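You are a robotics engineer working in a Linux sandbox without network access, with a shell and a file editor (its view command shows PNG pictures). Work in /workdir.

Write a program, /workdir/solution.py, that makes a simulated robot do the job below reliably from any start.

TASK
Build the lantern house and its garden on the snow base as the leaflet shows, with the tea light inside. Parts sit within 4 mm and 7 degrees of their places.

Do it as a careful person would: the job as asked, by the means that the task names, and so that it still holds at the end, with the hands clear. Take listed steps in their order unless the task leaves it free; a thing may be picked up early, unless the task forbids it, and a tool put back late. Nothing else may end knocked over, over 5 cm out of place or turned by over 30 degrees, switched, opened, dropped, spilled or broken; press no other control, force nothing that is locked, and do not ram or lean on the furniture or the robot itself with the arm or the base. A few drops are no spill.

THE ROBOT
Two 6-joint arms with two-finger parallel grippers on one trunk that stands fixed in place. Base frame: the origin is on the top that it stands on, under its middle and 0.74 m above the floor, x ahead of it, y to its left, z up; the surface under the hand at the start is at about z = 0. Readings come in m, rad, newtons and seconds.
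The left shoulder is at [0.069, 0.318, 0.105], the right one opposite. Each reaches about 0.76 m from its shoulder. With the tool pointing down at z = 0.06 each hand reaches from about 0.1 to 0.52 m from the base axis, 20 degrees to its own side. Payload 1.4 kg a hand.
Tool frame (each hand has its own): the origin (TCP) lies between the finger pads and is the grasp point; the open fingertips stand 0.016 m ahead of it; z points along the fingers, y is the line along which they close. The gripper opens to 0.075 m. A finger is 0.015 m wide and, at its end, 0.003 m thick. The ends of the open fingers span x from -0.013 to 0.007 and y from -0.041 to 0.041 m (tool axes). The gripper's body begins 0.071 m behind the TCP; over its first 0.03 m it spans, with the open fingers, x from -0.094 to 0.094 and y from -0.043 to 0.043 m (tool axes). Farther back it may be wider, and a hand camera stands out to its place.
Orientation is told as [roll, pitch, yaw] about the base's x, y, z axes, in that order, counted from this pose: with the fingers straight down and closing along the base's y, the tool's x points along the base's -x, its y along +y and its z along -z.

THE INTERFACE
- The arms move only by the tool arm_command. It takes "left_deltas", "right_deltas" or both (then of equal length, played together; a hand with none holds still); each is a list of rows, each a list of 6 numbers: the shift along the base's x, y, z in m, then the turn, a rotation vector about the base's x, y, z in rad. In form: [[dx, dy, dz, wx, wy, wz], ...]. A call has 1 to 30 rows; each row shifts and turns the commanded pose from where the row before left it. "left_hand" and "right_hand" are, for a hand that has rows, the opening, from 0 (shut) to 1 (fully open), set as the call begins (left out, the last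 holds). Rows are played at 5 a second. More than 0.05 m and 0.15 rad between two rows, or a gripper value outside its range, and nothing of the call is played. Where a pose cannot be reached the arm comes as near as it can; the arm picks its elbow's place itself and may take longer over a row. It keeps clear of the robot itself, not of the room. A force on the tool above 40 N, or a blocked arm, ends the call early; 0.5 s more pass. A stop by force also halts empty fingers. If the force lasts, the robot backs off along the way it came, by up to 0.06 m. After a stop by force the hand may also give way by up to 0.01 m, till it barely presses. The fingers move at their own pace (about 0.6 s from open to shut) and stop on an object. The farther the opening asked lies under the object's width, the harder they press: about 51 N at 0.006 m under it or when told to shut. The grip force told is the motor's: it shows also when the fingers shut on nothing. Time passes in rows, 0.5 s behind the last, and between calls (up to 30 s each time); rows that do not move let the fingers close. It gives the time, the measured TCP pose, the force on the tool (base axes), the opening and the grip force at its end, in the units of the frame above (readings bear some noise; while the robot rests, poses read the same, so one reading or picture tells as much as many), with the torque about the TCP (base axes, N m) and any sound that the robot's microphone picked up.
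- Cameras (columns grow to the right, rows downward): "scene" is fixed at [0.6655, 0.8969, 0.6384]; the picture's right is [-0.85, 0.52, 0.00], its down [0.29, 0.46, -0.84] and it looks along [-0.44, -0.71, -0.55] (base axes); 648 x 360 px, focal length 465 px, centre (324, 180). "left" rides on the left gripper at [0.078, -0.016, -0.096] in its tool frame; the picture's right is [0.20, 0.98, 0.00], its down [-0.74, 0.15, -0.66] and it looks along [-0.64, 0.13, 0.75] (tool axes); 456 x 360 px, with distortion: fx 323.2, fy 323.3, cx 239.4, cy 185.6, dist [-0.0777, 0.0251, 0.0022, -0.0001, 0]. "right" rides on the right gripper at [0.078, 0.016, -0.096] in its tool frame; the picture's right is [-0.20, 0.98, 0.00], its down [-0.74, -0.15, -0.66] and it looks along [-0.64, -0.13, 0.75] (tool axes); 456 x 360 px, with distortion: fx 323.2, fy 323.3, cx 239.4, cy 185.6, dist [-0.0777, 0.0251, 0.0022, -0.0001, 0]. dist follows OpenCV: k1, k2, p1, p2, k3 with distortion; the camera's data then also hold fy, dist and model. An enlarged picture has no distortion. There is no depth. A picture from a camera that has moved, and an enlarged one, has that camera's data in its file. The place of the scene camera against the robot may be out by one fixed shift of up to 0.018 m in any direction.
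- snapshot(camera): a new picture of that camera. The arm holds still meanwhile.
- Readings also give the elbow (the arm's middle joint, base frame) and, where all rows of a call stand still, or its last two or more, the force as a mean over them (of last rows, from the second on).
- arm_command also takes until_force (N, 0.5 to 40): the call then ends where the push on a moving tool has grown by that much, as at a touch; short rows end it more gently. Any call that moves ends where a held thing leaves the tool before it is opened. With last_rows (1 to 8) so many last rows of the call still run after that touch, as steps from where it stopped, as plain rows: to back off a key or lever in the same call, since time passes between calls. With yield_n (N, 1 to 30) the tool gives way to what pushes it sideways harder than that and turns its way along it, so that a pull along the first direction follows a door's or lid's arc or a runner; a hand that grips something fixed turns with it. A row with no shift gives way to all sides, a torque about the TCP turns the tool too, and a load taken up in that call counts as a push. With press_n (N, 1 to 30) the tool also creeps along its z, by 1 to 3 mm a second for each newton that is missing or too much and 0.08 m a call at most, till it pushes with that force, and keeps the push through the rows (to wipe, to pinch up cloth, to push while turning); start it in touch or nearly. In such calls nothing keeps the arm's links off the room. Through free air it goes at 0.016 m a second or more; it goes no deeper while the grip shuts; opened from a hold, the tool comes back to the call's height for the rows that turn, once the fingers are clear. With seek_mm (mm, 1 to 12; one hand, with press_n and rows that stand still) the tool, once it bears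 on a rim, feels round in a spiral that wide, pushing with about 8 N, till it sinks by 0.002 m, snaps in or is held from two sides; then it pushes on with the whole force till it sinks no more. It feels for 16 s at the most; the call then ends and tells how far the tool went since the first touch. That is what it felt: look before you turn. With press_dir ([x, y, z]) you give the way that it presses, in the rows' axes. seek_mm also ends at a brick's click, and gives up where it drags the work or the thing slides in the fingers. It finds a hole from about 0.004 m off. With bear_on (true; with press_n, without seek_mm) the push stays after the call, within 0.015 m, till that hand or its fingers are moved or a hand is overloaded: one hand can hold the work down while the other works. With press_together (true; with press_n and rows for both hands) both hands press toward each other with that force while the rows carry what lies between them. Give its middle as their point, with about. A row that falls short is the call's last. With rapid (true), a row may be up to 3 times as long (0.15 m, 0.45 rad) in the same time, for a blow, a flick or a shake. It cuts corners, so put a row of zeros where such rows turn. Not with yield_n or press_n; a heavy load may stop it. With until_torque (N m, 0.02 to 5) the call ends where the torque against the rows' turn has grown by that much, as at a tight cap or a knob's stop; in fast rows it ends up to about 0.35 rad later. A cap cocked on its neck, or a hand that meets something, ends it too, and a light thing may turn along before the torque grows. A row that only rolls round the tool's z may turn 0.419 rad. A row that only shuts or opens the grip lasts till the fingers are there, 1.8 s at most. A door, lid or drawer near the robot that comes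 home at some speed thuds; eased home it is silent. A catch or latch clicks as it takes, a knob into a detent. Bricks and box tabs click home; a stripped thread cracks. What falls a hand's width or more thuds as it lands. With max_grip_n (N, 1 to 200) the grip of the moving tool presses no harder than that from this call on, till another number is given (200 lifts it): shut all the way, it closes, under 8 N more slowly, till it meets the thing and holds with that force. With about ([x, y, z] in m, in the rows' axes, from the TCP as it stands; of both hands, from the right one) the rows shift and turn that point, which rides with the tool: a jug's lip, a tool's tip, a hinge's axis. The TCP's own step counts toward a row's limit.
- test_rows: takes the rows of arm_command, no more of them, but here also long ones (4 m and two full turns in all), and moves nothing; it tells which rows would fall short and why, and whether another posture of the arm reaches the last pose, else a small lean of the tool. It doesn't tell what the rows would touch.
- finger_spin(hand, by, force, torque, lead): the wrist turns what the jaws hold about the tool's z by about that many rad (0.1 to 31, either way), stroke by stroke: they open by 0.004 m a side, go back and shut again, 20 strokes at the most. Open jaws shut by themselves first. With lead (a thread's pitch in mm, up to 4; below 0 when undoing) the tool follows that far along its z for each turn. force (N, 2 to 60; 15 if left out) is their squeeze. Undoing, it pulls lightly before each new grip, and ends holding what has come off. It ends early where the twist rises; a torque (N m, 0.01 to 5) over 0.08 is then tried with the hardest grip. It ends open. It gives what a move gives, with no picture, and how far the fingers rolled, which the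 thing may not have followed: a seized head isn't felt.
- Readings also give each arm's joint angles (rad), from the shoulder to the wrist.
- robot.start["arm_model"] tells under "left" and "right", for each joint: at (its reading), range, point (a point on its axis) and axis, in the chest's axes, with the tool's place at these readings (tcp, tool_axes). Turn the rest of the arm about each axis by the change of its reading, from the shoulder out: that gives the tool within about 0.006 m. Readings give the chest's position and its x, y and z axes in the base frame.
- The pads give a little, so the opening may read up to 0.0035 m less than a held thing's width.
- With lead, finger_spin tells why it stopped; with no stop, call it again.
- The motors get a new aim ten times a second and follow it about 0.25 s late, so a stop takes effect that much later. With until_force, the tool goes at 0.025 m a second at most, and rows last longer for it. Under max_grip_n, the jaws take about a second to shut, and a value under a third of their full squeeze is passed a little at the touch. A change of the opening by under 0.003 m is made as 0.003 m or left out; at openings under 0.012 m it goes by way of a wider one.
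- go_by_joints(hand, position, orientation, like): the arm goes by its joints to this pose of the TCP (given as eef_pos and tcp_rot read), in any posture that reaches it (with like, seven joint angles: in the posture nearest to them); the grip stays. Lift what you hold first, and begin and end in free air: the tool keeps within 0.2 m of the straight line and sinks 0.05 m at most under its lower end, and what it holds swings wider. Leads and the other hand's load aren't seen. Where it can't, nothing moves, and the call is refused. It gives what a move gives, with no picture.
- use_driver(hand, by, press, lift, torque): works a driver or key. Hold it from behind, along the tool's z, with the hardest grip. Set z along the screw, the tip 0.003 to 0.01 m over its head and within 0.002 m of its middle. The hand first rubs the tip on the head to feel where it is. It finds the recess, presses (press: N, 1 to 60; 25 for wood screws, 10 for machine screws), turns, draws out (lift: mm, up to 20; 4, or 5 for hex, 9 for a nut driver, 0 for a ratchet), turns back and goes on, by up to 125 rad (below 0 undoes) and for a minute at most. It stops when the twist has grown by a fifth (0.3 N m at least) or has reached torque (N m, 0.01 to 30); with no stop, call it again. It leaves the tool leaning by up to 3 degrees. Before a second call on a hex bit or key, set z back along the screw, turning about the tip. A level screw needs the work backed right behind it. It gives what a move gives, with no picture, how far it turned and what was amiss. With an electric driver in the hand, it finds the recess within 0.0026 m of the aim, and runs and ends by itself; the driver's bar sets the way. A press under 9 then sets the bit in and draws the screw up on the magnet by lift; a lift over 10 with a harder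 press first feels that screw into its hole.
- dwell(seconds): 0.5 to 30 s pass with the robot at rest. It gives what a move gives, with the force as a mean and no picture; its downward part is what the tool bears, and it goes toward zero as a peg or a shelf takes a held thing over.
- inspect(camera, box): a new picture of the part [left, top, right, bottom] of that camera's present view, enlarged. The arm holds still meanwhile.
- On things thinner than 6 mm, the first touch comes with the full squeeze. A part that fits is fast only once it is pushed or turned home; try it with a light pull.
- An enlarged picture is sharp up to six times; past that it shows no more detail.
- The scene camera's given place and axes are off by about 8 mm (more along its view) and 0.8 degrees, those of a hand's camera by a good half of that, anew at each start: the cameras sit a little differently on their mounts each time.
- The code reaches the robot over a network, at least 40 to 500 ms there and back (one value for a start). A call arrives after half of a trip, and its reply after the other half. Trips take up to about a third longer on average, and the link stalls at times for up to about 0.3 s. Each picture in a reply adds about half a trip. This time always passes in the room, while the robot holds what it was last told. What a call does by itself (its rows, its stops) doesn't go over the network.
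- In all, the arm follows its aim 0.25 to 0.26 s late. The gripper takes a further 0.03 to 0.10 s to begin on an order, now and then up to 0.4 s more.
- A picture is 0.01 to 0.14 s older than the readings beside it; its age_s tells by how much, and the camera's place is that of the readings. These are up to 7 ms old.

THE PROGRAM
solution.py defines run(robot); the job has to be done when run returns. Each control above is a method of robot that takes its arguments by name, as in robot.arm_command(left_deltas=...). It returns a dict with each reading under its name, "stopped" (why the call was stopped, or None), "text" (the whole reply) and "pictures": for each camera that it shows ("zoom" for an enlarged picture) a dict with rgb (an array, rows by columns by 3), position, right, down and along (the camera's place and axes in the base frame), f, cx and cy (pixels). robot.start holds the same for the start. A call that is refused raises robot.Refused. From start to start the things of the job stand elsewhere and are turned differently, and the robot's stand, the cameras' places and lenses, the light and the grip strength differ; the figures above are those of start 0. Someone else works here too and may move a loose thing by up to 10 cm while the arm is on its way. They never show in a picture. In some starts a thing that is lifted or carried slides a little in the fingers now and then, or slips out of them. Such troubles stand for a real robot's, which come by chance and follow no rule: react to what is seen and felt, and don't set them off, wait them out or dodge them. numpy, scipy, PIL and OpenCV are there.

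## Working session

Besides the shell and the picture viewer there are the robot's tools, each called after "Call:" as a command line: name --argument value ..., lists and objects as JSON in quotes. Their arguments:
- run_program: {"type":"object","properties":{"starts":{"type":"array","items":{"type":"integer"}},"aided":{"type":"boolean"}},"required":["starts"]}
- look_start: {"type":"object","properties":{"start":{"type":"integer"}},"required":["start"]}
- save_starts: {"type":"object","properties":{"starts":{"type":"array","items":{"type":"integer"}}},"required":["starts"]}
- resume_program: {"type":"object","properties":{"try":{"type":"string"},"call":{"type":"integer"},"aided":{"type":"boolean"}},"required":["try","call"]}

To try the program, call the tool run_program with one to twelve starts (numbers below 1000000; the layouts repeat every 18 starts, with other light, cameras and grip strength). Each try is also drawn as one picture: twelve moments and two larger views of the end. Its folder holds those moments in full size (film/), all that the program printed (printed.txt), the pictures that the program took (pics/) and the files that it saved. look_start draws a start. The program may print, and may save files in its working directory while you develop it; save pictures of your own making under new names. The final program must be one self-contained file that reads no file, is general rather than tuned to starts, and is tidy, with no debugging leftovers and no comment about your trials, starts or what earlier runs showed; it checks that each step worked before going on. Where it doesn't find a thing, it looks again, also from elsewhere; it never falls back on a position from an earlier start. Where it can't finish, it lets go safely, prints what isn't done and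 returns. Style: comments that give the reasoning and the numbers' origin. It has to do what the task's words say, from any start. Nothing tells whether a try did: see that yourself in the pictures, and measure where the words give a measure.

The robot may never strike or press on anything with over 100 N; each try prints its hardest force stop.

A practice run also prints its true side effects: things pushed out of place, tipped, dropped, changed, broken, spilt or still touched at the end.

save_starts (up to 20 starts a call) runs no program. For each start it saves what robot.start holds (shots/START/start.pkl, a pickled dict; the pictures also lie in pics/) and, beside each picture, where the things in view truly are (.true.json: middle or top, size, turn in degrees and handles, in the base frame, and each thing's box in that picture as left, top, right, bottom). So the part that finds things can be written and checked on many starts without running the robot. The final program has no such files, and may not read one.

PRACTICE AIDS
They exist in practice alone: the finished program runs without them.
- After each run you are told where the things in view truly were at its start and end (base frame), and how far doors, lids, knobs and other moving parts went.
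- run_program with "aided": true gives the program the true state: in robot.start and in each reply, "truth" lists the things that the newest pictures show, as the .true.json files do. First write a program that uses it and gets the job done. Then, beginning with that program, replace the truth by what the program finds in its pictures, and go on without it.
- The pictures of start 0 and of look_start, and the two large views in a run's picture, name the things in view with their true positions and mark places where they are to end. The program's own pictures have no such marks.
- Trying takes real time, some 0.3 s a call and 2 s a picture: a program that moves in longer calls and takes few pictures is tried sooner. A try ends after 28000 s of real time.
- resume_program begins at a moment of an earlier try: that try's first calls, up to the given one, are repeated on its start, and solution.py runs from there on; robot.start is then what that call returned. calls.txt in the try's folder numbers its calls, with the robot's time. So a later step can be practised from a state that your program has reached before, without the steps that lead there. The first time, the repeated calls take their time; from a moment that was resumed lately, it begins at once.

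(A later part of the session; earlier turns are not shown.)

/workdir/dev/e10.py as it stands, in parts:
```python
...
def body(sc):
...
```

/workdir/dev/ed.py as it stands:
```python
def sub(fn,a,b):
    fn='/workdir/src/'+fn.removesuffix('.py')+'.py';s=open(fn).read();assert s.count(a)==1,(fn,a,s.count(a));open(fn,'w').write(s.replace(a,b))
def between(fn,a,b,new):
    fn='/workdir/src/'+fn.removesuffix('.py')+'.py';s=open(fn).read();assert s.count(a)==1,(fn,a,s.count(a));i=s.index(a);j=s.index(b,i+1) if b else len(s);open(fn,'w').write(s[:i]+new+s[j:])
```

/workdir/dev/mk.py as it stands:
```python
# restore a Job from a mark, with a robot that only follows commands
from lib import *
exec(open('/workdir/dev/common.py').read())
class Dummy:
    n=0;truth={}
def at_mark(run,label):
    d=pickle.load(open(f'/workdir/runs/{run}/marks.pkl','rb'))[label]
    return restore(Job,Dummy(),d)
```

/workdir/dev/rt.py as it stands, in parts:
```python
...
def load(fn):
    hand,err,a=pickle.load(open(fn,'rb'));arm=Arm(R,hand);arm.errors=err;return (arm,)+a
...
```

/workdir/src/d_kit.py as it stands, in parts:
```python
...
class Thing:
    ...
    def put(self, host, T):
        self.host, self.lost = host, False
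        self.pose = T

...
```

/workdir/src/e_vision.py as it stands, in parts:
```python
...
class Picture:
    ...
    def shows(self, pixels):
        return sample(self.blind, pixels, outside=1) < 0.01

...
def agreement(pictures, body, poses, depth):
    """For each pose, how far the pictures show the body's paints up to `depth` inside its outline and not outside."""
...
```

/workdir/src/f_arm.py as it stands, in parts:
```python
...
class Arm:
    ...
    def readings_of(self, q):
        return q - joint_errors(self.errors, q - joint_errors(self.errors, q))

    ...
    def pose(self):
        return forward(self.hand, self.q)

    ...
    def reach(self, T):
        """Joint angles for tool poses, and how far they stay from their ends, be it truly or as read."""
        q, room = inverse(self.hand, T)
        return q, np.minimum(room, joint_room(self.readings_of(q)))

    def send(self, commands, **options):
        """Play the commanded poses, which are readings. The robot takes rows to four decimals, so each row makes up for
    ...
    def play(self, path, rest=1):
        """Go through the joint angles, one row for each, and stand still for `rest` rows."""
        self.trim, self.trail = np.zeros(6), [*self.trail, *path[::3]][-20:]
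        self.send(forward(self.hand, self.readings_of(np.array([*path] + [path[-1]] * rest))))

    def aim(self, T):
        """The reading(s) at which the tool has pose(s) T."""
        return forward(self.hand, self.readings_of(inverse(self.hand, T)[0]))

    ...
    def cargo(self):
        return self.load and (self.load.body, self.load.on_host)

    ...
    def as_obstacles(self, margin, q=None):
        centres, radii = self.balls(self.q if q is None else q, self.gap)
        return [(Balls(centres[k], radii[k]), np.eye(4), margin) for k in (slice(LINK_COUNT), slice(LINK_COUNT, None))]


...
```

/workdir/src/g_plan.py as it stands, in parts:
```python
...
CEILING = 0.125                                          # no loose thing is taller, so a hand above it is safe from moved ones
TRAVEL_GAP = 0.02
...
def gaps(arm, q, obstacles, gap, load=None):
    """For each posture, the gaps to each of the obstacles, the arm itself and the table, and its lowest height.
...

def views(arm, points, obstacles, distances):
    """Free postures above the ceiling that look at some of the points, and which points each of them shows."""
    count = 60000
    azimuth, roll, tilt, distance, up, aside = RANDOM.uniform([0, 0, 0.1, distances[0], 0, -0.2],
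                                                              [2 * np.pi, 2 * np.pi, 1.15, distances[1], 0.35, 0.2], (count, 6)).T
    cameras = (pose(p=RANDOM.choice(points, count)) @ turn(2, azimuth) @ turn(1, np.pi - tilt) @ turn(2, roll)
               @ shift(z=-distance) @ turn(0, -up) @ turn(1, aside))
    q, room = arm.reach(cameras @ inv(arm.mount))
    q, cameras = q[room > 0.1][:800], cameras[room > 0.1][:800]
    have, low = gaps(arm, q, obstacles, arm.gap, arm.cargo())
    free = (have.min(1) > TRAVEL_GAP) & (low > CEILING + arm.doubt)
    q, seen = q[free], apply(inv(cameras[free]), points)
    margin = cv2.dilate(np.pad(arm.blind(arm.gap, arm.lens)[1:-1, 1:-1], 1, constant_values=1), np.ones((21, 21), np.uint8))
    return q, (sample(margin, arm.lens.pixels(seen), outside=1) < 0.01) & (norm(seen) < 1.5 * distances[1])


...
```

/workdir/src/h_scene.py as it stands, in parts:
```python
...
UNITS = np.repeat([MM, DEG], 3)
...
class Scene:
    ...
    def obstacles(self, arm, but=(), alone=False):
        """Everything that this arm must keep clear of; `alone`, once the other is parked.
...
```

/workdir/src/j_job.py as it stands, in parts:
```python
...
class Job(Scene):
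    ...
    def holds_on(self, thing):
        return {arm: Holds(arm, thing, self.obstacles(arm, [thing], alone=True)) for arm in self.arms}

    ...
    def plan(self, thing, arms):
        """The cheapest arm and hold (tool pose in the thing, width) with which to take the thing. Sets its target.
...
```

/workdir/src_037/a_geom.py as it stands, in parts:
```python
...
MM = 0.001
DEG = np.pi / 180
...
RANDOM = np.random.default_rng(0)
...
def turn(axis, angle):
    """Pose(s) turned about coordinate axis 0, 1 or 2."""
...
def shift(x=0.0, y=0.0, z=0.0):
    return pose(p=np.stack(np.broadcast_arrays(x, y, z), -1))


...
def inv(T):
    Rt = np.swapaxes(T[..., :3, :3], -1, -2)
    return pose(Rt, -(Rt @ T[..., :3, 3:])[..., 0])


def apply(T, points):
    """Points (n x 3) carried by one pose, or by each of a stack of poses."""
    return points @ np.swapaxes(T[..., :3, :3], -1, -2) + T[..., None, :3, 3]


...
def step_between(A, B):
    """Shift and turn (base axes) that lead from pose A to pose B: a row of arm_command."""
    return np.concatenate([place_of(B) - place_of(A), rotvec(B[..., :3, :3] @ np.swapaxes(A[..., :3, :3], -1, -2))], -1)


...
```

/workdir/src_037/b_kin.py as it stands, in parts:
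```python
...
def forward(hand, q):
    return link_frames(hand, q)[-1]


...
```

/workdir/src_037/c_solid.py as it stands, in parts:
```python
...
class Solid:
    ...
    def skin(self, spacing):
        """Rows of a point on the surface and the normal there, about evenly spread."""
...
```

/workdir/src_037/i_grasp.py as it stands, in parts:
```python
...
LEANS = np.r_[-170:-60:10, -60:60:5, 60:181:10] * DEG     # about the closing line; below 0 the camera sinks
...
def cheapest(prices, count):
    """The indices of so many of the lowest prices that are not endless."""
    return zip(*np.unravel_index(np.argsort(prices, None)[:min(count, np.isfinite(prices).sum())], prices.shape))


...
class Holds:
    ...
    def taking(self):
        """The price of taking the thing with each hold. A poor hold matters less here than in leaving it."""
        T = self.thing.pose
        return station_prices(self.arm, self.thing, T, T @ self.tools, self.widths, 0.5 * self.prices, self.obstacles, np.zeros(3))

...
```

View /workdir/runs/038_start60/film.png

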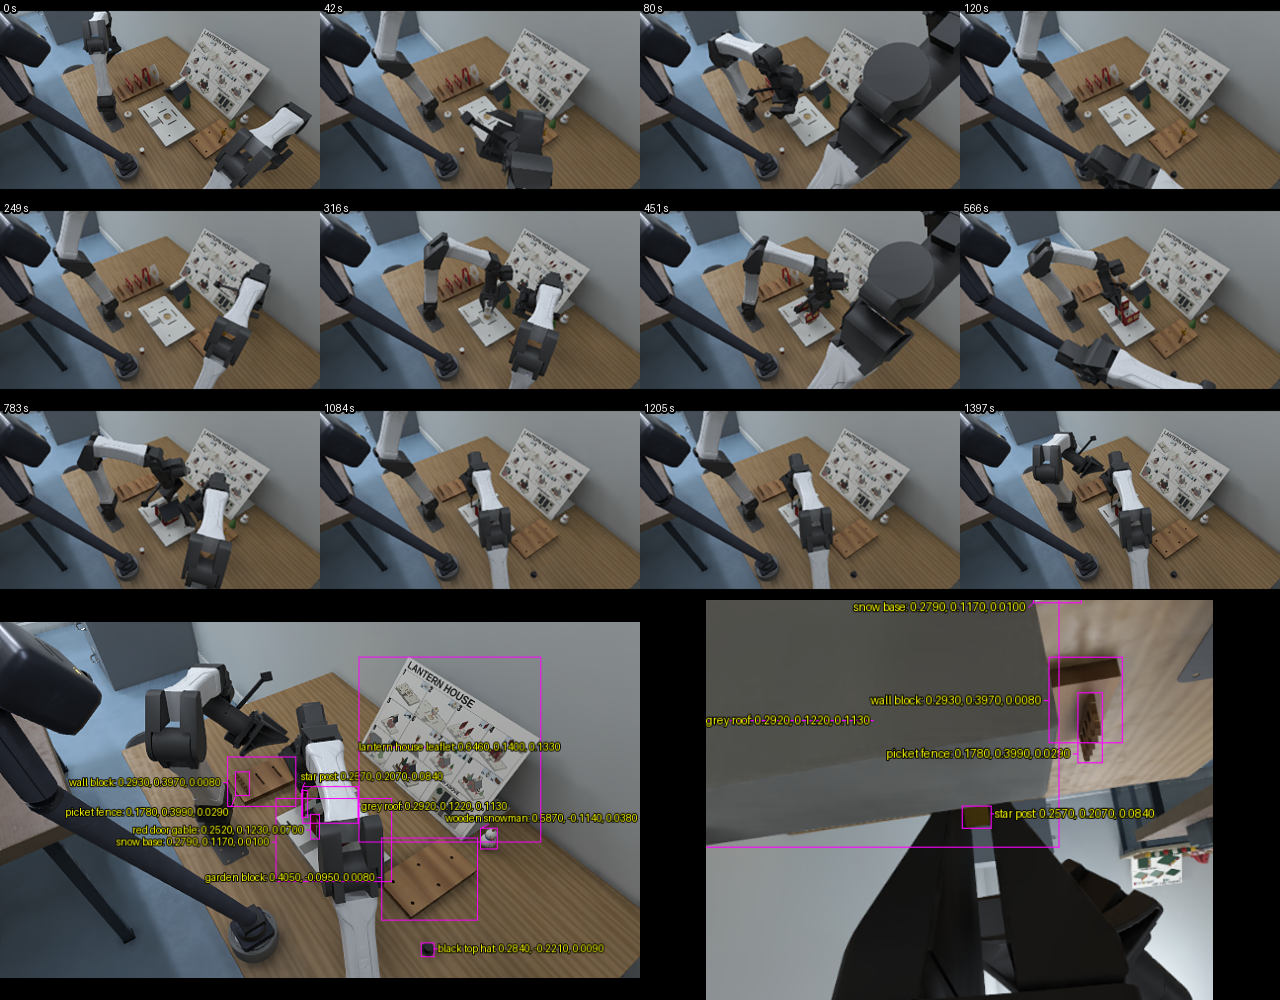

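```bash
cd /workdir/dev; cat > x27.py <<'E'
from mk import *
import resource
sc=at_mark('038_start60','over star')
L,R=sc.arms;arm=L
obs=sc.obstacles(L)+R.as_obstacles(0.035)
points=apply(sc.things['star'].pose,sc.things['star'].body.dots);distances=(0.25,0.75)
print('MB',resource.getrusage(0).ru_maxrss//1024)
count = 60000
azimuth, roll, tilt, distance, up, aside = RANDOM.uniform([0, 0, 0.1, distances[0], 0, -0.2],[2 * np.pi, 2 * np.pi, 1.15, distances[1], 0.35, 0.2], (count, 6)).T
cameras = (pose(p=RANDOM.choice(points, count)) @ turn(2, azimuth) @ turn(1, np.pi - tilt) @ turn(2, roll)@ shift(z=-distance) @ turn(0, -up) @ turn(1, aside))
q, room = arm.reach(cameras @ inv(arm.mount))
print((room>0.1).sum(),'MB',resource.getrusage(0).ru_maxrss//1024)
q=q[room>0.1][:800];have,low=gaps(arm,q,obs,arm.gap)
print('MB',resource.getrusage(0).ru_maxrss//1024)
print((have>TRAVEL_GAP).mean(0).round(2),(low>CEILING).mean(),(have>TRAVEL_GAP).all(1).sum())
print(np.sort(have.min(1))[::-1][:200:20].round(3))
E
OMP_NUM_THREADS=1 python x27.py; cat ../src/c_solid.py | sed -n 100,235p
```

```text
MB 112
75 MB 160
MB 173
[1.   1.   1.   0.68 1.   1.   1.   0.39 0.08 1.   1.   1.   0.95 1.   1.   1.   1.   1.   1.   0.97 0.99 1.   1.   0.97 1.   0.96 1.   0.23 0.08 0.83 0.93] 0.76 0
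[-0.001 -0.033 -0.05  -0.06 ]
                    for k, row in enumerate(rows)]
        return carried(self.at, np.vstack(rows))

    def edges(self, coarseness=1):
        spacing = max(2 * MM, self.size / 45) * coarseness
        point, direction = along(self.corners, spacing, closed=bool(self.half))
        normal = np.cross(EY, direction)
        ahead = unit(np.roll(self.corners, -1, 0) - self.corners)
        behind = np.roll(ahead, 1, 0)
        convex = np.cross(ahead, behind)[:, 1] > 1e-6
        if not self.half:
            convex &= self.corners[:, 0] > 0
        corner, before, after = self.corners[convex], np.cross(EY, behind[convex]), np.cross(EY, ahead[convex])
        if self.half:
            rows = [edge_rows(point + s * self.half * EY, direction, s * EY, normal) for s in (-1, 1)]
            rows += [edge_rows(corner + y, EY, before, after)
                     for y in along(np.outer([-1, 1], self.half * EY), spacing, closed=False)[0]]
        else:
            half_facet = np.pi / max(12, int(min(48, 2 * np.pi * self.corners[:, 0].max() / (1.5 * MM)) / coarseness))
            a = np.arange(half_facet, 2 * np.pi, 2 * half_facet)
            rows = [edge_rows(swept(point, a), swept(direction, a), swept(normal, a - half_facet), swept(normal, a + half_facet)),
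                    edge_rows(swept(corner, a), swept(EY[None], a), swept(before, a), swept(after, a))]
        return carried(self.at, np.vstack(rows))


class Mark:
    """A line (mm) drawn on a flat face; seen from the side of `facing`, the paint lies to its left."""

    def __init__(self, corners, facing, paint, closed=True):
        self.corners, self.facing, self.paint, self.closed = np.array(corners, float) * MM, facing, paint, closed
        self.at = np.eye(4)

    def edges(self):
        point, direction = along(self.corners, 2.5 * MM, self.closed)
        return carried(self.at, edge_rows(point, direction, self.facing, np.zeros(3), np.cross(direction, self.facing)))


class Body:
    """The shape of a thing: solids, and marks on them, in one frame. Its sketch is a coarse set of its main edges."""

    def __init__(self, *pieces):
        self.pieces = pieces
        self.solids = [p for p in pieces if isinstance(p, Solid)]
        self.skin, self.skin_paint = painted(self.solids, [s.skin(max(4 * MM, s.size / 18)) for s in self.solids])
        self.dots, self.top = self.skin[::len(self.skin) // 40 + 1, 0], self.skin[self.skin[:, 1, 2] > 0.5, 0]
        self.edges, self.edge_paint = painted(pieces, [p.edges() for p in pieces])
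        plain = [s for s in self.solids if s.size > 5 * MM]
        self.sketch, self.sketch_paint = painted(plain, [s.edges(coarseness=4) for s in plain])
        self.lumps, self.paints = [s.edges(coarseness=4)[:, 0] for s in plain], {s.paint for s in plain}
        self.middle = (self.edges[:, 0].min(0) + self.edges[:, 0].max(0)) / 2
        self.radius = norm(self.edges[:, 0] - self.middle).max()

    def distance(self, points):
        return np.min([np.ones(points.shape[:-1])] + [s.distance(points) for s in self.solids], 0)

    def pieces_at(self, T):
        pieces = [copy.copy(p) for p in self.pieces]
        for piece in pieces:
            piece.at = T @ piece.at
        return pieces


def painted(pieces, rows):
    """The rows of all the pieces in one array, and the paint of each row."""
    paints = np.repeat([p.paint for p in pieces], [len(r) for r in rows], 0)
    return np.vstack(rows or [np.zeros((0, 2, 3))]), paints.astype(np.float32)


class Balls:
    """A cluster of balls that can stand in for a body as an obstacle."""

    def __init__(self, centres, radii):
        self.centres, self.radii, self.middle = centres, radii, centres.mean(0)
        self.radius = (norm(centres - self.middle) + radii).max()

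    def distance(self, points):
        return (cdist(points.reshape(-1, 3), self.centres) - self.radii).min(1).reshape(points.shape[:-1])


def rectangle(x0, x1, z0, z1):
    return [(x0, z0), (x1, z0), (x1, z1), (x0, z1)]


def arc(radius, x, z, first, last, count):
    return [(x + radius * np.cos(a), z + radius * np.sin(a)) for a in np.linspace(first, last, count) * DEG]


def mirrored(right_half):
    return right_half + [(-x, z) for x, z in right_half[::-1] if x > 0]


def block(length, width, height, paint=WHITE):
    return Solid(rectangle(-length / 2, length / 2, 0, height), width, paint)


def turned(profile, paint=WHITE, at=None):
    return Solid([(0, profile[0][1])] + profile + [(0, profile[-1][1])], None, paint, at)


def rod(radius, z0, z1, paint=WHITE, at=None):
    return turned([(radius, z0), (radius, z1)], paint, at)


def clearances(centres, radii, obstacles, enough=0.04):
    """Least gap between each set of balls (k x n x 3) and each obstacle (body, pose, extra margin), up to `enough`."""
    gaps = np.full((len(centres), len(obstacles)), float(enough))
    flat = centres.reshape(-1, 3)
    all_radii = np.tile(radii, len(centres))
    squares = (flat ** 2).sum(-1)
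    for k, (body, T, margin) in enumerate(obstacles):
        middle = apply(T, body.middle[None])[0]
        near = np.nonzero(squares - 2 * flat @ middle + middle @ middle < (body.radius + margin + enough + all_radii) ** 2)[0]
        if len(near):
            np.minimum.at(gaps[:, k], near // len(radii), body.distance(apply(inv(T), flat[near])) - all_radii[near] - margin)
    return gaps


def clearance(*args):
    return clearances(*args).min(1)


def hidden(eye, points, obstacles):
    """Which of the points one of the obstacles hides from the eye, or each from its own."""
    length = norm(eye - points)
    ray = (eye - points) / length[:, None]
    result = np.zeros(len(points), bool)
    for body, T, _ in obstacles:
        to_middle = apply(T, body.middle[None])[0] - points
        nearest = (to_middle * ray).sum(1)
        half_chord = np.sqrt(np.maximum(body.radius ** 2 - (to_middle ** 2).sum(1) + nearest ** 2, 0))
        first, last = np.maximum(nearest - half_chord, 0), np.minimum(nearest + half_chord, length)
        k = np.nonzero((last > first) & ~result)[0]
        steps = first[k, None] + (last - first)[k, None] * np.linspace(0, 1, 40) ** 1.4
        samples = points[k, None] + steps[..., None] * ray[k, None]
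        result[k] = (body.distance(apply(inv(T), samples)) <= 0).any(1)
    return result
```

```bash
cd /workdir; awk '/# mark star/{f=1} f' runs/038_start58/printed.txt | cut -c1-150 | head -16; cd dev; cat > x28.py <<'E'
from mk import *
sc=at_mark('038_start58','star')
shots,log,P,E=pickle.load(open(f'/workdir/runs/038_start58/out.pkl','rb'))
th=sc.things['star'];th.put(None,P['star']);print(P['star'].round(3),apply(th.pose,th.body.skin[:,0])[:,2].min())
for dz in (0,0.002,0.002):
    th.pose=shift(z=dz)@th.pose
    H=sc.holds_on(th)
    for a in sc.arms:
        p=H[a].taking();print(dz,a.hand,np.isfinite(p).sum(),[(k[0]//len(LEANS),round(LEANS[k[0]%len(LEANS)]/DEG),round(p[k],1)) for k in cheapest(p,4)])
    try: sc.plan(th,sc.arms)
    except Trouble as e: print(e)
E
OMP_NUM_THREADS=1 python x28.py
```

```text
# mark star 386 221
  plan right 3.0 0 -15 
   track r garden block  0.89 132 [-0.5 -1.2 -2.8] [-0.  0.  0.]
   track r star  0.77 110 [-0.4  0.2 -0.4] [-0.1  0.3  0.6]
  plan right 3.0 0 -20 
   track r garden block  0.76 199 [ 0.   0.1 -0.3] [-0.  -0.1  0.2]
  grip [0.3 0.2 0.8 0.2 0.1 0.1] gap 8.7 9.0
  ! 397 stopped in row 8 (right hand): the held thing left the tool; the commanded pose is now the measured one []
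the right arm stopped: stopped in row 8 (right hand): the held thing left the tool; the commanded pose is now the measured one; trying again
   track r star  0.05 8 [ 1.1 -0.3  0.2] [ 0. -0.  0.]
find star 0.21 0.16 0.23 (array([ 0.483, -0.098, -0.003]), 89)
there is no hold on the star; trying again
there is no hold on the star; trying again
there is no hold on the star; trying again
there is no hold on the star; trying again
there is no hold on the star; trying again
[[-0.699 -0.03  -0.714  0.483]
 [ 0.715  0.    -0.7   -0.098]
 [ 0.021 -1.     0.021 -0.003]
 [ 0.     0.     0.     1.   ]] -0.0068874552723102184
0 left 0 []
0 right 0 []
there is no hold on the star
0.002 left 0 []
0.002 right 0 []
there is no hold on the star
0.002 left 0 []
0.002 right 0 []
there is no hold on the star
```

```bash
cd /workdir; sed -n 1,99p src/c_solid.py; cat dev/ed.py
```

```text
# ---------------------------------------------------------------- paints
# Brightness when lit, red against green and blue against green (logarithms, for a picture scaled to white), then how
# far brightness and colour stray. Measured on the things in pictures from both hands, under different lights.

WHITE = (0.05, -0.01, 0.01, 0.2, 0.05)
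RED = (-0.9, 0.87, 0.05, 0.3, 0.14)
DARK_GREEN = (-1.0, -0.45, -0.23, 0.3, 0.1)
LIGHT_GREEN = (-0.75, -0.34, -0.48, 0.3, 0.09)
ORANGE = (-0.7, 0.52, -0.42, 0.35, 0.11)
GOLD = (-0.5, 0.27, -0.9, 0.35, 0.2)
AMBER = (-0.45, 0.24, -0.55, 0.3, 0.12)
BLUE = (-0.75, -0.42, 0.52, 0.35, 0.2)
SLATE = (-1.05, -0.07, 0.09, 0.3, 0.05)
BLACK = (-1.25, -0.01, 0.02, 0.3, 0.07)
WOOD = (-0.7, 0.28, -0.31, 0.3, 0.07)
BEECH = (-0.55, 0.25, -0.28, 0.3, 0.05)
BIRCH = (-0.25, 0.13, -0.23, 0.25, 0.06)
OAK = (-0.5, 0.16, -0.22, 0.25, 0.05)


# ---------------------------------------------------------------- solids
# A solid gives distances (for clearance and for what hides what), points on its skin (for colours and for carried
# things) and edges (for fitting it into a picture). An edge is a row of five vectors and a colour: its place, its
# direction, the normals of its two faces, and the way out of the solid.

def along(corners, spacing, closed=True):
    """Points spread along a polygon, and the direction of its side at each."""
    points, directions = [], []
    for a, b in zip(corners, np.roll(corners, -1, 0) if closed else corners[1:]):
        n = max(1, int(round(norm(b - a) / spacing)))
        points.append(a + ((np.arange(n) + 0.5) / n)[:, None] * (b - a))
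        directions.append(np.tile(unit(b - a), (n, 1)))
    return np.vstack(points), np.vstack(directions)


def edge_rows(point, direction, face_a, face_b, out=None):
    out = face_a + face_b if out is None else out
    return np.stack(np.broadcast_arrays(point, direction, face_a, face_b, out), -2).reshape(-1, 5, 3)


def carried(T, rows):
    """Rows of one place and some directions, seen from the frame that T leads to."""
    rows = rows @ T[:3, :3].T
    rows[:, 0] += place_of(T)
    return rows


def swept(vectors, angles):
    """Vectors turned about z by each of the angles."""
    return apply(turn(2, angles), vectors)


class Solid:
    """An outline (mm, in x and z, anticlockwise) extruded along y or, with no thickness, turned about z."""
    CELL, BORDER = 0.4 * MM, 0.02

    def __init__(self, outline, thickness=None, paint=WHITE, at=None):
        flat = np.array(outline, float) * MM
        self.corners = np.insert(flat, 1, 0, 1)
        self.half = None if thickness is None else thickness * MM / 2
        self.paint, self.at = paint, np.eye(4) if at is None else at
        self.size = np.ptp(flat, axis=0).max()
        if not self.half:
            flat = np.vstack([flat, flat[::-1] * [-1, 1]])
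        self.low, self.high = flat.min(0) - self.BORDER, flat.max(0) + self.BORDER
        self.cell = max(self.CELL, self.size / 400)
        mask = np.zeros(np.ceil((self.high - self.low) / self.cell).astype(int)[::-1] + 1, np.uint8)
        cv2.fillPoly(mask, [np.round((flat - self.low) / self.cell * 16).astype(np.int32)], 1, shift=4)
        outside, inside = (cv2.distanceTransform(m, cv2.DIST_L2, cv2.DIST_MASK_PRECISE) for m in (1 - mask, mask))
        self.table = np.where(mask, 1 - inside, outside) * self.cell

    def distance(self, points):
        """Signed distance from the solid."""
        points = (points - place_of(self.at)) @ self.at[:3, :3]
        u = points[..., 0] if self.half else np.hypot(points[..., 0], points[..., 1])
        v = points[..., 2]
        uc, vc = np.clip(u, self.low[0], self.high[0]), np.clip(v, self.low[1], self.high[1])
        d = self.table[((vc - self.low[1]) / self.cell + 0.5).astype(int), ((uc - self.low[0]) / self.cell + 0.5).astype(int)]
        d = d + 0.85 * np.hypot(u - uc, v - vc)
        if not self.half:
            return d
        e = np.abs(points[..., 1]) - self.half
        return np.minimum(np.maximum(d, e), 0) + np.hypot(np.maximum(d, 0), np.maximum(e, 0))

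    def skin(self, spacing):
        """Rows of a point on the surface and the normal there, about evenly spread."""
        rim, direction = along(self.corners, spacing, closed=bool(self.half))
        rows = np.stack([rim, np.cross(EY, direction)], 1)
        if self.half:
            x, z = combinations(*(np.arange(a + spacing / 2, b, spacing) for a, b in zip(rim.min(0)[::2], rim.max(0)[::2])))
            grid = np.stack([x, 0 * x, z], -1)
            grid = grid[self.distance(apply(self.at, grid)) < 0]
            layers = along(np.outer([-1, 1], self.half * EY), spacing, closed=False)[0]
            rows = [rows + [y, 0 * y] for y in layers]
            rows += [np.stack([grid + s * self.half * EY, 0 * grid + s * EY], 1) for s in (-1, 1)]
        else:
            rows = [swept(row, np.linspace(0, 2 * np.pi, int(2 * np.pi * row[0, 0] / spacing) + 1, endpoint=False) + k)
def sub(fn,a,b):
    fn='/workdir/src/'+fn.removesuffix('.py')+'.py';s=open(fn).read();assert s.count(a)==1,(fn,a,s.count(a));open(fn,'w').write(s.replace(a,b))
def between(fn,a,b,new):
    fn='/workdir/src/'+fn.removesuffix('.py')+'.py';s=open(fn).read();assert s.count(a)==1,(fn,a,s.count(a));i=s.index(a);j=s.index(b,i+1) if b else len(s);open(fn,'w').write(s[:i]+new+s[j:])
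```

```bash
cd /workdir; cat src/e_vision.py
```

```text
# ---------------------------------------------------------------- pictures

FAINT_EDGE = 0.03                                        # change of colour a pixel, against the colour, of a faint edge
SHADE = np.float32([1, -0.04, 0.07])
EDGE_BIAS = 0.4 * MM                                     # chamfers and shade move an outline by this much
EDGE_NOISE = 1.0                                         # pixels; generous, as neighbouring edge points err alike


def likeness(tones, paint, upward=0.0):
    """How well (0 to 1) each tone agrees with a paint, or with its own row of paints.

    The less a face points upward, the darker it may be; shade is warm, as it is lit by the oak top.
    """
    paint = np.asarray(paint, np.float32)
    miss = tones - paint[..., :3]
    shade = np.clip(-miss[..., 0], 0, 1 - 0.7 * np.float32(upward))
    miss = (miss + shade[..., None] * SHADE) / paint[..., [3, 4, 4]]
    return np.exp(-dot(miss, miss) / 4)


def sample(image, pixels, outside=None):
    """The image's values at pixels (... x 2) that need not be whole."""
    flat = np.reshape(pixels, (-1, 2))
    grid = np.zeros((len(flat) // 512 + 1, 512, 2), np.float32)
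    grid.reshape(-1, 2)[:len(flat)] = flat
    values = cv2.remap(image, grid, None, cv2.INTER_LINEAR, borderValue=outside or 0,
                       borderMode=cv2.BORDER_REPLICATE if outside is None else cv2.BORDER_CONSTANT)
    return values.reshape((-1,) + image.shape[2:])[:len(flat)].reshape(np.shape(pixels)[:-1] + image.shape[2:])


class Lens:
    def __init__(self, data):
        self.focal = np.array([data["f"], data.get("fy") or data["f"]])
        self.centre = np.array([data["cx"], data["cy"]])
        self.distortion = np.zeros(5) if data.get("dist") is None else np.array(data["dist"])
        self.size = np.array(np.shape(data["rgb"])[1::-1])

    def bend(self, xy):
        k1, k2, p1, p2, _ = self.distortion
        x, y = xy[..., 0], xy[..., 1]
        r2 = x * x + y * y
        grow = 1 + k1 * r2 + k2 * r2 * r2
        return np.stack([x * grow + 2 * p1 * x * y + p2 * (r2 + 2 * x * x), y * grow + p1 * (r2 + 2 * y * y) + 2 * p2 * x * y], -1)

    def pixels(self, seen):
        """Pixels of points given in the camera's frame."""
        return self.bend(np.clip(seen[..., :2] / np.maximum(seen[..., 2:], MM), -3, 3)) * self.focal + self.centre

    def rays(self, pixels):
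        xy = bent = (pixels - self.centre) / self.focal
        for _ in range(3):
            xy = xy + bent - self.bend(xy)
        return np.insert(xy, 2, 1, -1)

    def cover(self, lumps, grow):
        """A mask of the convex lumps with these corners (camera frame), grown by some pixels."""
        mask = np.zeros(self.size[::-1], np.uint8)
        for corners in lumps:
            corners = corners[corners[:, 2] > 0.01]
            if len(corners):
                cv2.fillConvexPoly(mask, cv2.convexHull(np.round(self.pixels(corners)).astype(np.int32)), 1)
        return cv2.dilate(mask, np.ones((2 * grow + 1,) * 2, np.uint8)).astype(np.float32)


class Picture:
    """`pose` is the camera's; `blind` marks the pixels of the own gripper and `known` those that need no explaining."""

    def __init__(self, data, pose):
        self.lens, self.pose = Lens(data), pose
        self.rgb = np.asarray(data["rgb"], np.float32)
        self.blind = np.zeros(self.rgb.shape[:2], np.float32)
        self.scale_to(self.white())
        self.table = likeness(self.tones, OAK, 1)
        self.known = self.table.copy()

    def scale_to(self, white):
        logs = np.log(self.rgb / white + 0.06).astype(np.float32)
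        self.tones = np.dstack([logs.mean(-1), logs[..., 0] - logs[..., 1], logs[..., 2] - logs[..., 1]])

    def balance(self, points):
        """Glare on the oak misleads; where these points of a white top are in view, the lighter ones tell white better."""
        pixels = self.pixels(points)
        pixels = pixels[self.shows(pixels)]
        tones = sample(self.tones, pixels)
        pixels = pixels[(norm(tones[:, 1:]) < 0.2) & (tones[:, 0] > -0.9)]
        if len(pixels) > 10:
            self.scale_to(np.percentile(sample(self.rgb, pixels), 80, 0))

    def white(self):
        """Exposure and colour cast change from picture to picture; the oak top, or else the lightest spot, tells them."""
        colours = self.rgb[::3, ::3].reshape(-1, 3) + 1
        red, blue = np.log(colours[:, 0] / colours[:, 1]), np.log(colours[:, 2] / colours[:, 1])
        oak = (np.abs(red - blue - 0.55) < 0.2) & (np.abs(red - 0.17) < 0.12) & (colours[:, 1] > 40)
        return np.median(colours[oak], 0) / [0.63, 0.52, 0.39] if oak.mean() > 0.03 else np.percentile(colours, 97, 0)

    def pixels(self, points):
        return self.lens.pixels((points - place_of(self.pose)) @ self.pose[:3, :3])

    def on_level(self, pixels, height):
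        """Where the rays through these pixels reach the given height."""
        ray = self.lens.rays(pixels) @ self.pose[:3, :3].T
        return place_of(self.pose) + ray * ((height - self.pose[2, 3]) / np.minimum(ray[..., 2], -0.05))[..., None]

    def shows(self, pixels):
        return sample(self.blind, pixels, outside=1) < 0.01

    def explain(self, lumps, paints=None):
        """Mark the pixels that these convex lumps cover as known, so that a search is not drawn to them.

        With paints, pixels of other colours stay unexplained: they belong to something in front."""
        at = np.nonzero(self.lens.cover([apply(inv(self.pose), lump) for lump in lumps], 2))
        like = 1 if paints is None else 2 * np.max([likeness(self.tones[at], paint) for paint in paints], 0)
        self.known[at] = np.maximum(self.known[at], np.minimum(like, 1))

    def news(self, pixels, paints):
        """How much these pixels speak for something of these paints that is not yet known."""
        return likeness(sample(self.tones, pixels), paints) * (1 - sample(self.known, pixels, outside=1))


# ---------------------------------------------------------------- fitting a body's edges into pictures

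def outward(rows, eye):
    """The direction across each edge, square to the line of sight, that leads out of the body."""
    point, direction, _, _, out = rows.transpose(1, 0, 2)
    across = unit(np.cross(direction, point - eye))
    return across * np.where(dot(across, out) < 0, -1, 1)[:, None]


class Outline:
    """The edges of a body that a picture should show, and where along each one's normal the picture has an edge."""

    def __init__(self, picture, body, T, obstacles, reach, marks=True):
        eye = place_of(inv(T) @ picture.pose)
        point, _, face_a, face_b, _ = body.edges.transpose(1, 0, 2)
        front_a, front_b = (dot(eye - point, face) > 0 for face in (face_a, face_b))
        crease = front_a & front_b & (dot(face_a, face_b) < 0.5)
        k = np.nonzero(((front_a != front_b) | crease) & (face_b.any(1) | marks))[0]
        k = k[picture.shows(picture.pixels(apply(T, point[k])))]
        lifted = apply(T, point[k] + 0.7 * MM * unit(face_a[k] + face_b[k]))
        k = k[~hidden(place_of(picture.pose), lifted, [(body, T, 0), *obstacles])]
        rows = carried(T, body.edges[k])
        out = outward(rows, place_of(picture.pose))
        a_within = np.where(crease[k], dot(rows[:, 2] - rows[:, 3], out) < 0, front_a[k])
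        self.picture, self.points, self.paints, self.creases = picture, point[k], body.edge_paint[k], crease[k]
        self.upward = np.where(a_within[:, None], rows[:, 2:4, 2], rows[:, 3:1:-1, 2])
        self.pixels, self.normals = picture.pixels(rows[:, 0]), unit((out @ picture.pose[:3, :3])[:, :2])
        self.targets, self.plain = self.find(reach)

    def find(self, reach):
        """The likeliest edge within `reach` pixels of each point, and how plain it is (0 to 1)."""
        steps = np.arange(-2 * reach - 6, 2 * reach + 7) / 2
        pixels = self.pixels[:, None] + steps[:, None] * self.normals[:, None]
        sideways = self.normals[:, None, ::-1] * [1, -1]
        colours = sum(sample(self.picture.rgb, pixels + s * sideways) for s in (-1, 0, 1)) / 3
        smooth = colours[:, :-2] + 2 * colours[:, 1:-1] + colours[:, 2:]
        slope = norm(smooth[:, 2:] - smooth[:, :-2])[:, 3:-3] / 4
        middle, before, after = slope[:, 1:-1], slope[:, :-2], slope[:, 2:]
        contrast = middle / (norm(colours[:, :-12] + colours[:, 12:]) / 2 + 30)
        tones, seen = sample(self.picture.tones, pixels), self.picture.shows(pixels)
        inner, outer = (likeness(tones, self.paints[:, None], self.upward[:, n, None]) for n in (0, 1))
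        inner, outer = np.maximum(inner[:, :-12], inner[:, 2:-10]), outer[:, 12:]
        plain = contrast ** 2 / (contrast ** 2 + FAINT_EDGE ** 2) * (0.1 + 0.9 * inner)
        plain *= (middle >= before) & (middle > after) & seen[:, 2:-10] & seen[:, 10:-2]
        beyond = np.where(self.creases[:, None], 0.2 + outer, 1 - 0.6 * outer)
        best = (plain * beyond * contrast ** 0.3 * np.exp(-(steps[6:-6] / reach) ** 2)).argmax(1)
        at = np.arange(len(best)), best
        peak = np.clip((after - before)[at] / np.maximum(2 * middle - before - after, 1e-6)[at] / 4, -0.25, 0.25)
        return self.pixels + (steps[6:-6][best] + peak)[:, None] * self.normals, plain[at]

    def linearise(self, T, frame):
        """How each edge's miss (pixels) changes with a small step of the pose T in `frame`, and the miss itself."""
        points = apply(T, self.points)
        seen = apply(inv(self.picture.pose), points)
        pull = np.c_[self.normals, -dot(self.normals, seen[:, :2]) / seen[:, 2]] * self.picture.lens.focal[0] / seen[:, 2:]
        pull = pull @ (inv(self.picture.pose) @ frame)[:3, :3]
        return np.c_[pull, np.cross(apply(inv(frame), points), pull)], dot(self.targets - self.picture.pixels(points), self.normals)


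class Fit:
    """A pose fitted to edges: of the `expected` edge points, a number (`count`) or share (`support`) were met."""

    def __init__(self, body, T, pictures, doubt, frame=None, reaches=(6, 4, 3, 2, 2), obstacles=(), start=None, zoom=1):
        """T is the pose expected, to within `doubt`: three shifts and three turns about the axes of `frame`.

        Edges are sought within ever fewer pixels, `zoom` times as many at first. Marks lie too close together for that."""
        prior = np.diag(np.asarray(doubt, float) ** -2)
        self.frame = frame = pose(p=apply(T, body.middle[None])[0]) if frame is None else frame
        self.pose = T if start is None else start
        for reach, factor in zip(reaches, np.geomspace(zoom, 1, len(reaches))):
            marks, reach = reach <= 6 or not body.solids, round(reach * factor)
            self.outlines = [Outline(picture, body, self.pose, obstacles, reach, marks) for picture in pictures]
            plain = np.concatenate([o.plain for o in self.outlines])
            for scale in reach * np.array([0.6, 0.35, 0.25, 0.25]):
                A, miss = (np.concatenate(x) for x in zip(*(o.linearise(self.pose, frame) for o in self.outlines)))
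                weight = plain / (1 + (miss / scale) ** 2) ** 2 / EDGE_NOISE ** 2
                self.information = (A.T * weight) @ A
                step = np.linalg.solve(self.information + prior, (A.T * weight) @ miss - prior @ step_in(frame, T, self.pose))
                self.pose = moved(self.pose, step, frame)
        slack = np.maximum(1, EDGE_BIAS * norm(A[:, :3]))
        met = ((plain > 0.3) & (np.abs(miss) < slack))[~np.concatenate([o.creases for o in self.outlines])]
        self.expected, self.count, self.support = len(met), met.sum(), met.sum() / (len(met) + 5)
        self.spread = np.linalg.inv(self.information + prior)

    def merit(self):
        return self.count * self.support


# ---------------------------------------------------------------- searching pictures for a body

def agreement(pictures, body, poses, depth):
    """For each pose, how far the pictures show the body's paints up to `depth` inside its outline and not outside."""
    total, weight = np.zeros(len(poses)), np.zeros(len(poses))
    point, _, face_a, face_b, _ = body.sketch.transpose(1, 0, 2)
    depths = depth * (0.618 * np.arange(len(point)) % 1)
    for picture in pictures:
        seen = inv(picture.pose) @ poses
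        middle = apply(seen, body.middle[None])[:, 0]
        bound = picture.lens.size / 2 + picture.lens.focal * body.radius / np.maximum(middle[:, 2:], 0.05) / 2
        near = np.nonzero((np.abs(picture.lens.pixels(middle) - picture.lens.size / 2) < bound).all(1))[0]
        eye = place_of(inv(seen[near]))
        front_a, front_b = (eye @ face.T > dot(point, face) for face in (face_a, face_b))
        k, j = np.nonzero(front_a != front_b)
        out = outward(body.sketch[j], eye[k]) * (depths[j] + 1.5 * norm(point[j] - eye[k]) / picture.lens.focal[0])[:, None]
        R, p = seen[near, :3, :3][k], seen[near, :3, 3][k]
        inner, outer = (picture.lens.pixels(np.einsum("nij,nj->ni", R, point[j] + s * out) + p) for s in (-1, 1))
        share = picture.shows(inner) / np.bincount(k)[k]
        value = picture.news(inner, body.sketch_paint[j]) * (1 - 0.95 * picture.news(outer, body.sketch_paint[j]))
        total[near] += np.bincount(k, share * value, len(near))
        weight[near] += np.bincount(k, share, len(near))
    return total / (weight + 0.5)


def guesses(pictures, body, rests, count):
    """Resting poses that lay a random point of the body's skin on a random pixel of that paint."""
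    poses = []
    paints, which = np.unique(body.skin_paint, axis=0, return_inverse=True)
    for n, paint in enumerate(paints):
        pixels = [np.stack(combinations(*(np.arange(1, size, 2) for size in p.lens.size)), 1) for p in pictures]
        odds = [p.news(at, paint) ** 3 * p.shows(at) for p, at in zip(pictures, pixels)]
        for picture, at, chance in zip(pictures, pixels, odds):
            share = int(count / len(paints) * np.sqrt(chance.sum()) / (sum(np.sqrt(x.sum()) for x in odds) + 1))
            if share:
                T = turn(2, RANDOM.uniform(0, 2 * np.pi, share)) @ RANDOM.choice(rests, share)
                point = apply(T, RANDOM.choice(body.skin[which == n, :1], share))[:, 0]
                ground = picture.on_level(RANDOM.choice(at, share, p=chance / chance.sum()), point[:, 2])
                poses.append(pose(p=(ground - point) * LEVEL) @ T)
    return np.vstack(poses + [np.zeros((0, 4, 4))])


def tumbles(thing, count=3000):
    """Ways in which a fallen thing may lie or lean, with its lowest point on the table or on a board."""
    T = pose(Rotation.random(count, RANDOM).as_matrix())
    T[::3] = RANDOM.choice(thing.rests, len(T[::3]))
    return shift(z=RANDOM.choice([0, BLOCK_TOP, BASE_TOP], count) * MM - apply(T, thing.body.dots)[..., 2].min(1)) @ T


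def refine(pictures, thing, poses, possible, loose=0.0, keep=4):
    """The best few distinct poses, with their agreement, after shaking the guesses about less and less.

    They stay on their level unless `loose` lets them rise and tilt, at 1 as freely as they shift and turn.
    """
    body = thing.body
    marks = body.middle + body.radius * np.eye(3)
    for size, count in ((0.3, 48), (0.2, 32), (0.13, 20), (0.08, 12), (0.05, 8), (0.03, 6), (0.015, keep)):
        poses = poses[possible(poses)]
        value = agreement(pictures, body, poses, max(size, 0.1) * body.radius)
        order = np.argsort(-value)[:1000]
        places, best = apply(poses, marks), []
        while len(order) and len(best) < count:
            best.append(order[0])
            twins = apply(poses[order[0]] @ thing.guises, marks)
            order = order[norm(places[order, None] - twins).max(2).min(1) > 0.5 * body.radius]
        poses, value = poses[best], value[best]
        if count == keep or not len(poses):
            return poses, value
        poses = np.repeat(poses, 900 // count, 0)
        shake = RANDOM.normal(size=(len(poses), 6)) * size * RANDOM.uniform(0.1, 1, (len(poses), 1))
        shake[::900 // count] = 0
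        shake *= [body.radius, body.radius, loose * body.radius, loose, loose, 1]
        poses = stepped(poses @ pose(p=body.middle), shake) @ pose(p=-body.middle)
```

```bash
cd /workdir; rm -rf src_037; cp -r src src_038; cd dev; python - <<'E'
from ed import *
# memory
sub('e_vision','''        value = agreement(pictures, body, poses, max(size, 0.1) * body.radius)
''','''        batches = np.array_split(poses, len(poses) // 1000 + 1)
        value = np.concatenate([agreement(pictures, body, batch, max(size, 0.1) * body.radius) for batch in batches])
''')
# command offset
sub('f_arm','''        """Go through the joint angles, one row for each, and stand still for `rest` rows."""
''','''        """Go through the joint angles, one row for each, and stand still for `rest` rows.

        Near its own body the robot bends rows without a word and counts on from there. In free air that shows as a miss
        beyond what sag and friction leave."""
''')
sub('f_arm','''        self.send(forward(self.hand, self.readings_of(np.array([*path] + [path[-1]] * rest))))
''','''        self.send(forward(self.hand, self.readings_of(np.array([*path] + [path[-1]] * rest))))
        if rest and not alike(self.command, self.reading, 7 * MM, 1.5 * DEG):
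            print("  resync", (step_between(self.command, self.reading) / UNITS).round(1))
            self.command = self.reading
''')
# views
between('g_plan','def views(','    have, low = gaps(arm, q, obstacles, arm.gap, arm.cargo())','''def views(arm, points, obstacles, distances):
    """Free postures above the ceiling that look at some of the points, and which points each of them shows.

    Near the arm's foot few views are within its reach, so the most promising of many are shaken about and sifted again."""
    least, most = np.array([[0, 0, 0.1, distances[0], 0, -0.2], [2 * np.pi, 2 * np.pi, 1.15, distances[1], 0.35, 0.2]])
    draws = RANDOM.uniform(least, most, (30000, 6))
    for keep in (400, 800):
        azimuth, roll, tilt, distance, up, aside = draws.T
        cameras = (pose(p=RANDOM.choice(points, len(draws))) @ turn(2, azimuth) @ turn(1, np.pi - tilt) @ turn(2, roll)
                   @ shift(z=-distance) @ turn(0, -up) @ turn(1, aside))
        q, room = arm.reach(cameras @ inv(arm.mount))
        best = np.argsort(-np.minimum(room, 0.1), kind="stable")[:keep]
        draws = np.clip(RANDOM.choice(draws[best], 15000) + RANDOM.normal(size=(15000, 6)) * [0.3, 0.3, 0.15, 0.03, 0.1, 0.1], least, most)
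    q, cameras = (x[best[room[best] > 0.1]] for x in (q, cameras))
''')
E
cat ../src/a_geom.py | sed -n 1,136p
```

```text
import copy
import re

import cv2
import numpy as np
from scipy.linalg import block_diag
from scipy.optimize import least_squares
from scipy.sparse.csgraph import dijkstra
from scipy.spatial.distance import cdist
from scipy.spatial.transform import Rotation

MM = 0.001
DEG = np.pi / 180
EX, EY, EZ = np.eye(3)
LEVEL = np.array([1, 1, 0])
RANDOM = np.random.default_rng(0)


# ---------------------------------------------------------------- geometry

def rot(vector):
    return Rotation.from_rotvec(np.reshape(vector, (-1, 3))).as_matrix().reshape(np.shape(vector) + (3,))


def rotvec(matrix):
    return Rotation.from_matrix(matrix.reshape(-1, 3, 3)).as_rotvec().reshape(matrix.shape[:-1])


def pose(R=None, p=None):
    """4 x 4 pose(s) from rotation(s) and place(s)."""
    R = np.eye(3) if R is None else np.asarray(R, float)
    p = np.zeros(3) if p is None else np.asarray(p, float)
    T = np.zeros(np.broadcast_shapes(R.shape[:-2], p.shape[:-1]) + (4, 4))
    T[..., :3, :3], T[..., :3, 3], T[..., 3, 3] = R, p, 1
    return T


def turn(axis, angle):
    """Pose(s) turned about coordinate axis 0, 1 or 2."""
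    c, s = np.cos(angle), np.sin(angle)
    T = np.zeros(np.shape(angle) + (4, 4))
    i, j = (axis + 1) % 3, (axis + 2) % 3
    T[..., axis, axis] = T[..., 3, 3] = 1
    T[..., i, i], T[..., i, j], T[..., j, i], T[..., j, j] = c, -s, s, c
    return T


def shift(x=0.0, y=0.0, z=0.0):
    return pose(p=np.stack(np.broadcast_arrays(x, y, z), -1))


def standing(x, y, z=0.0, yaw=0.0):
    return shift(x, y, z) @ turn(2, yaw)


def inv(T):
    Rt = np.swapaxes(T[..., :3, :3], -1, -2)
    return pose(Rt, -(Rt @ T[..., :3, 3:])[..., 0])


def apply(T, points):
    """Points (n x 3) carried by one pose, or by each of a stack of poses."""
    return points @ np.swapaxes(T[..., :3, :3], -1, -2) + T[..., None, :3, 3]


def place_of(T):
    return T[..., :3, 3]


def yaw_of(T):
    return np.arctan2(T[..., 1, 0], T[..., 0, 0])


def tilt_of(T):
    return np.arccos(np.clip(T[..., 2, 2], -1, 1))


def dot(a, b):
    return np.einsum("...i,...i", a, b)


def norm(v):
    return np.sqrt(dot(v, v))


def unit(v):
    return v / np.maximum(norm(v), 1e-12)[..., None]


def wrap(angle):
    return (angle + np.pi) % (2 * np.pi) - np.pi


def step_between(A, B):
    """Shift and turn (base axes) that lead from pose A to pose B: a row of arm_command."""
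    return np.concatenate([place_of(B) - place_of(A), rotvec(B[..., :3, :3] @ np.swapaxes(A[..., :3, :3], -1, -2))], -1)


def stepped(T, step):
    step = np.asarray(step, float)
    return pose(rot(step[..., 3:]) @ T[..., :3, :3], place_of(T) + step[..., :3])


def moved(T, step, frame):
    """The pose after a step along and about the axes of another frame."""
    return frame @ stepped(np.eye(4), step) @ inv(frame) @ T


def step_in(frame, A, B):
    """The step along and about the frame's axes that moves pose A to B."""
    return step_between(np.eye(4), inv(frame) @ B @ inv(A) @ frame)


def spread_in(frame, spread, own_frame):
    """A covariance of steps along and about the axes of its own frame, told in another."""
    T = inv(frame) @ own_frame
    R = T[:3, :3]
    change = np.block([[R, np.cross(place_of(T), R.T).T], [0 * R, R]])
    return change @ spread @ change.T


def spread_about(axis, along, across):
    """A covariance with one standard deviation along the axis and another across it."""
    return across ** 2 * np.eye(3) + (along ** 2 - across ** 2) * np.outer(unit(axis), unit(axis))


def line(A, B, length, angle):
    """Poses from just after A up to B, at most `length` and `angle` apart."""
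    step = step_between(A, B)
    n = int(max(1, np.ceil(max(norm(step[:3]) / length, norm(step[3:]) / angle) - 1e-6)))
    return stepped(A, np.arange(1, n + 1)[:, None] / n * step)


def combinations(*axes):
    """Every combination of the given values, one flat array for each axis."""
    return [a.ravel() for a in np.meshgrid(*axes, indexing="ij")]
```

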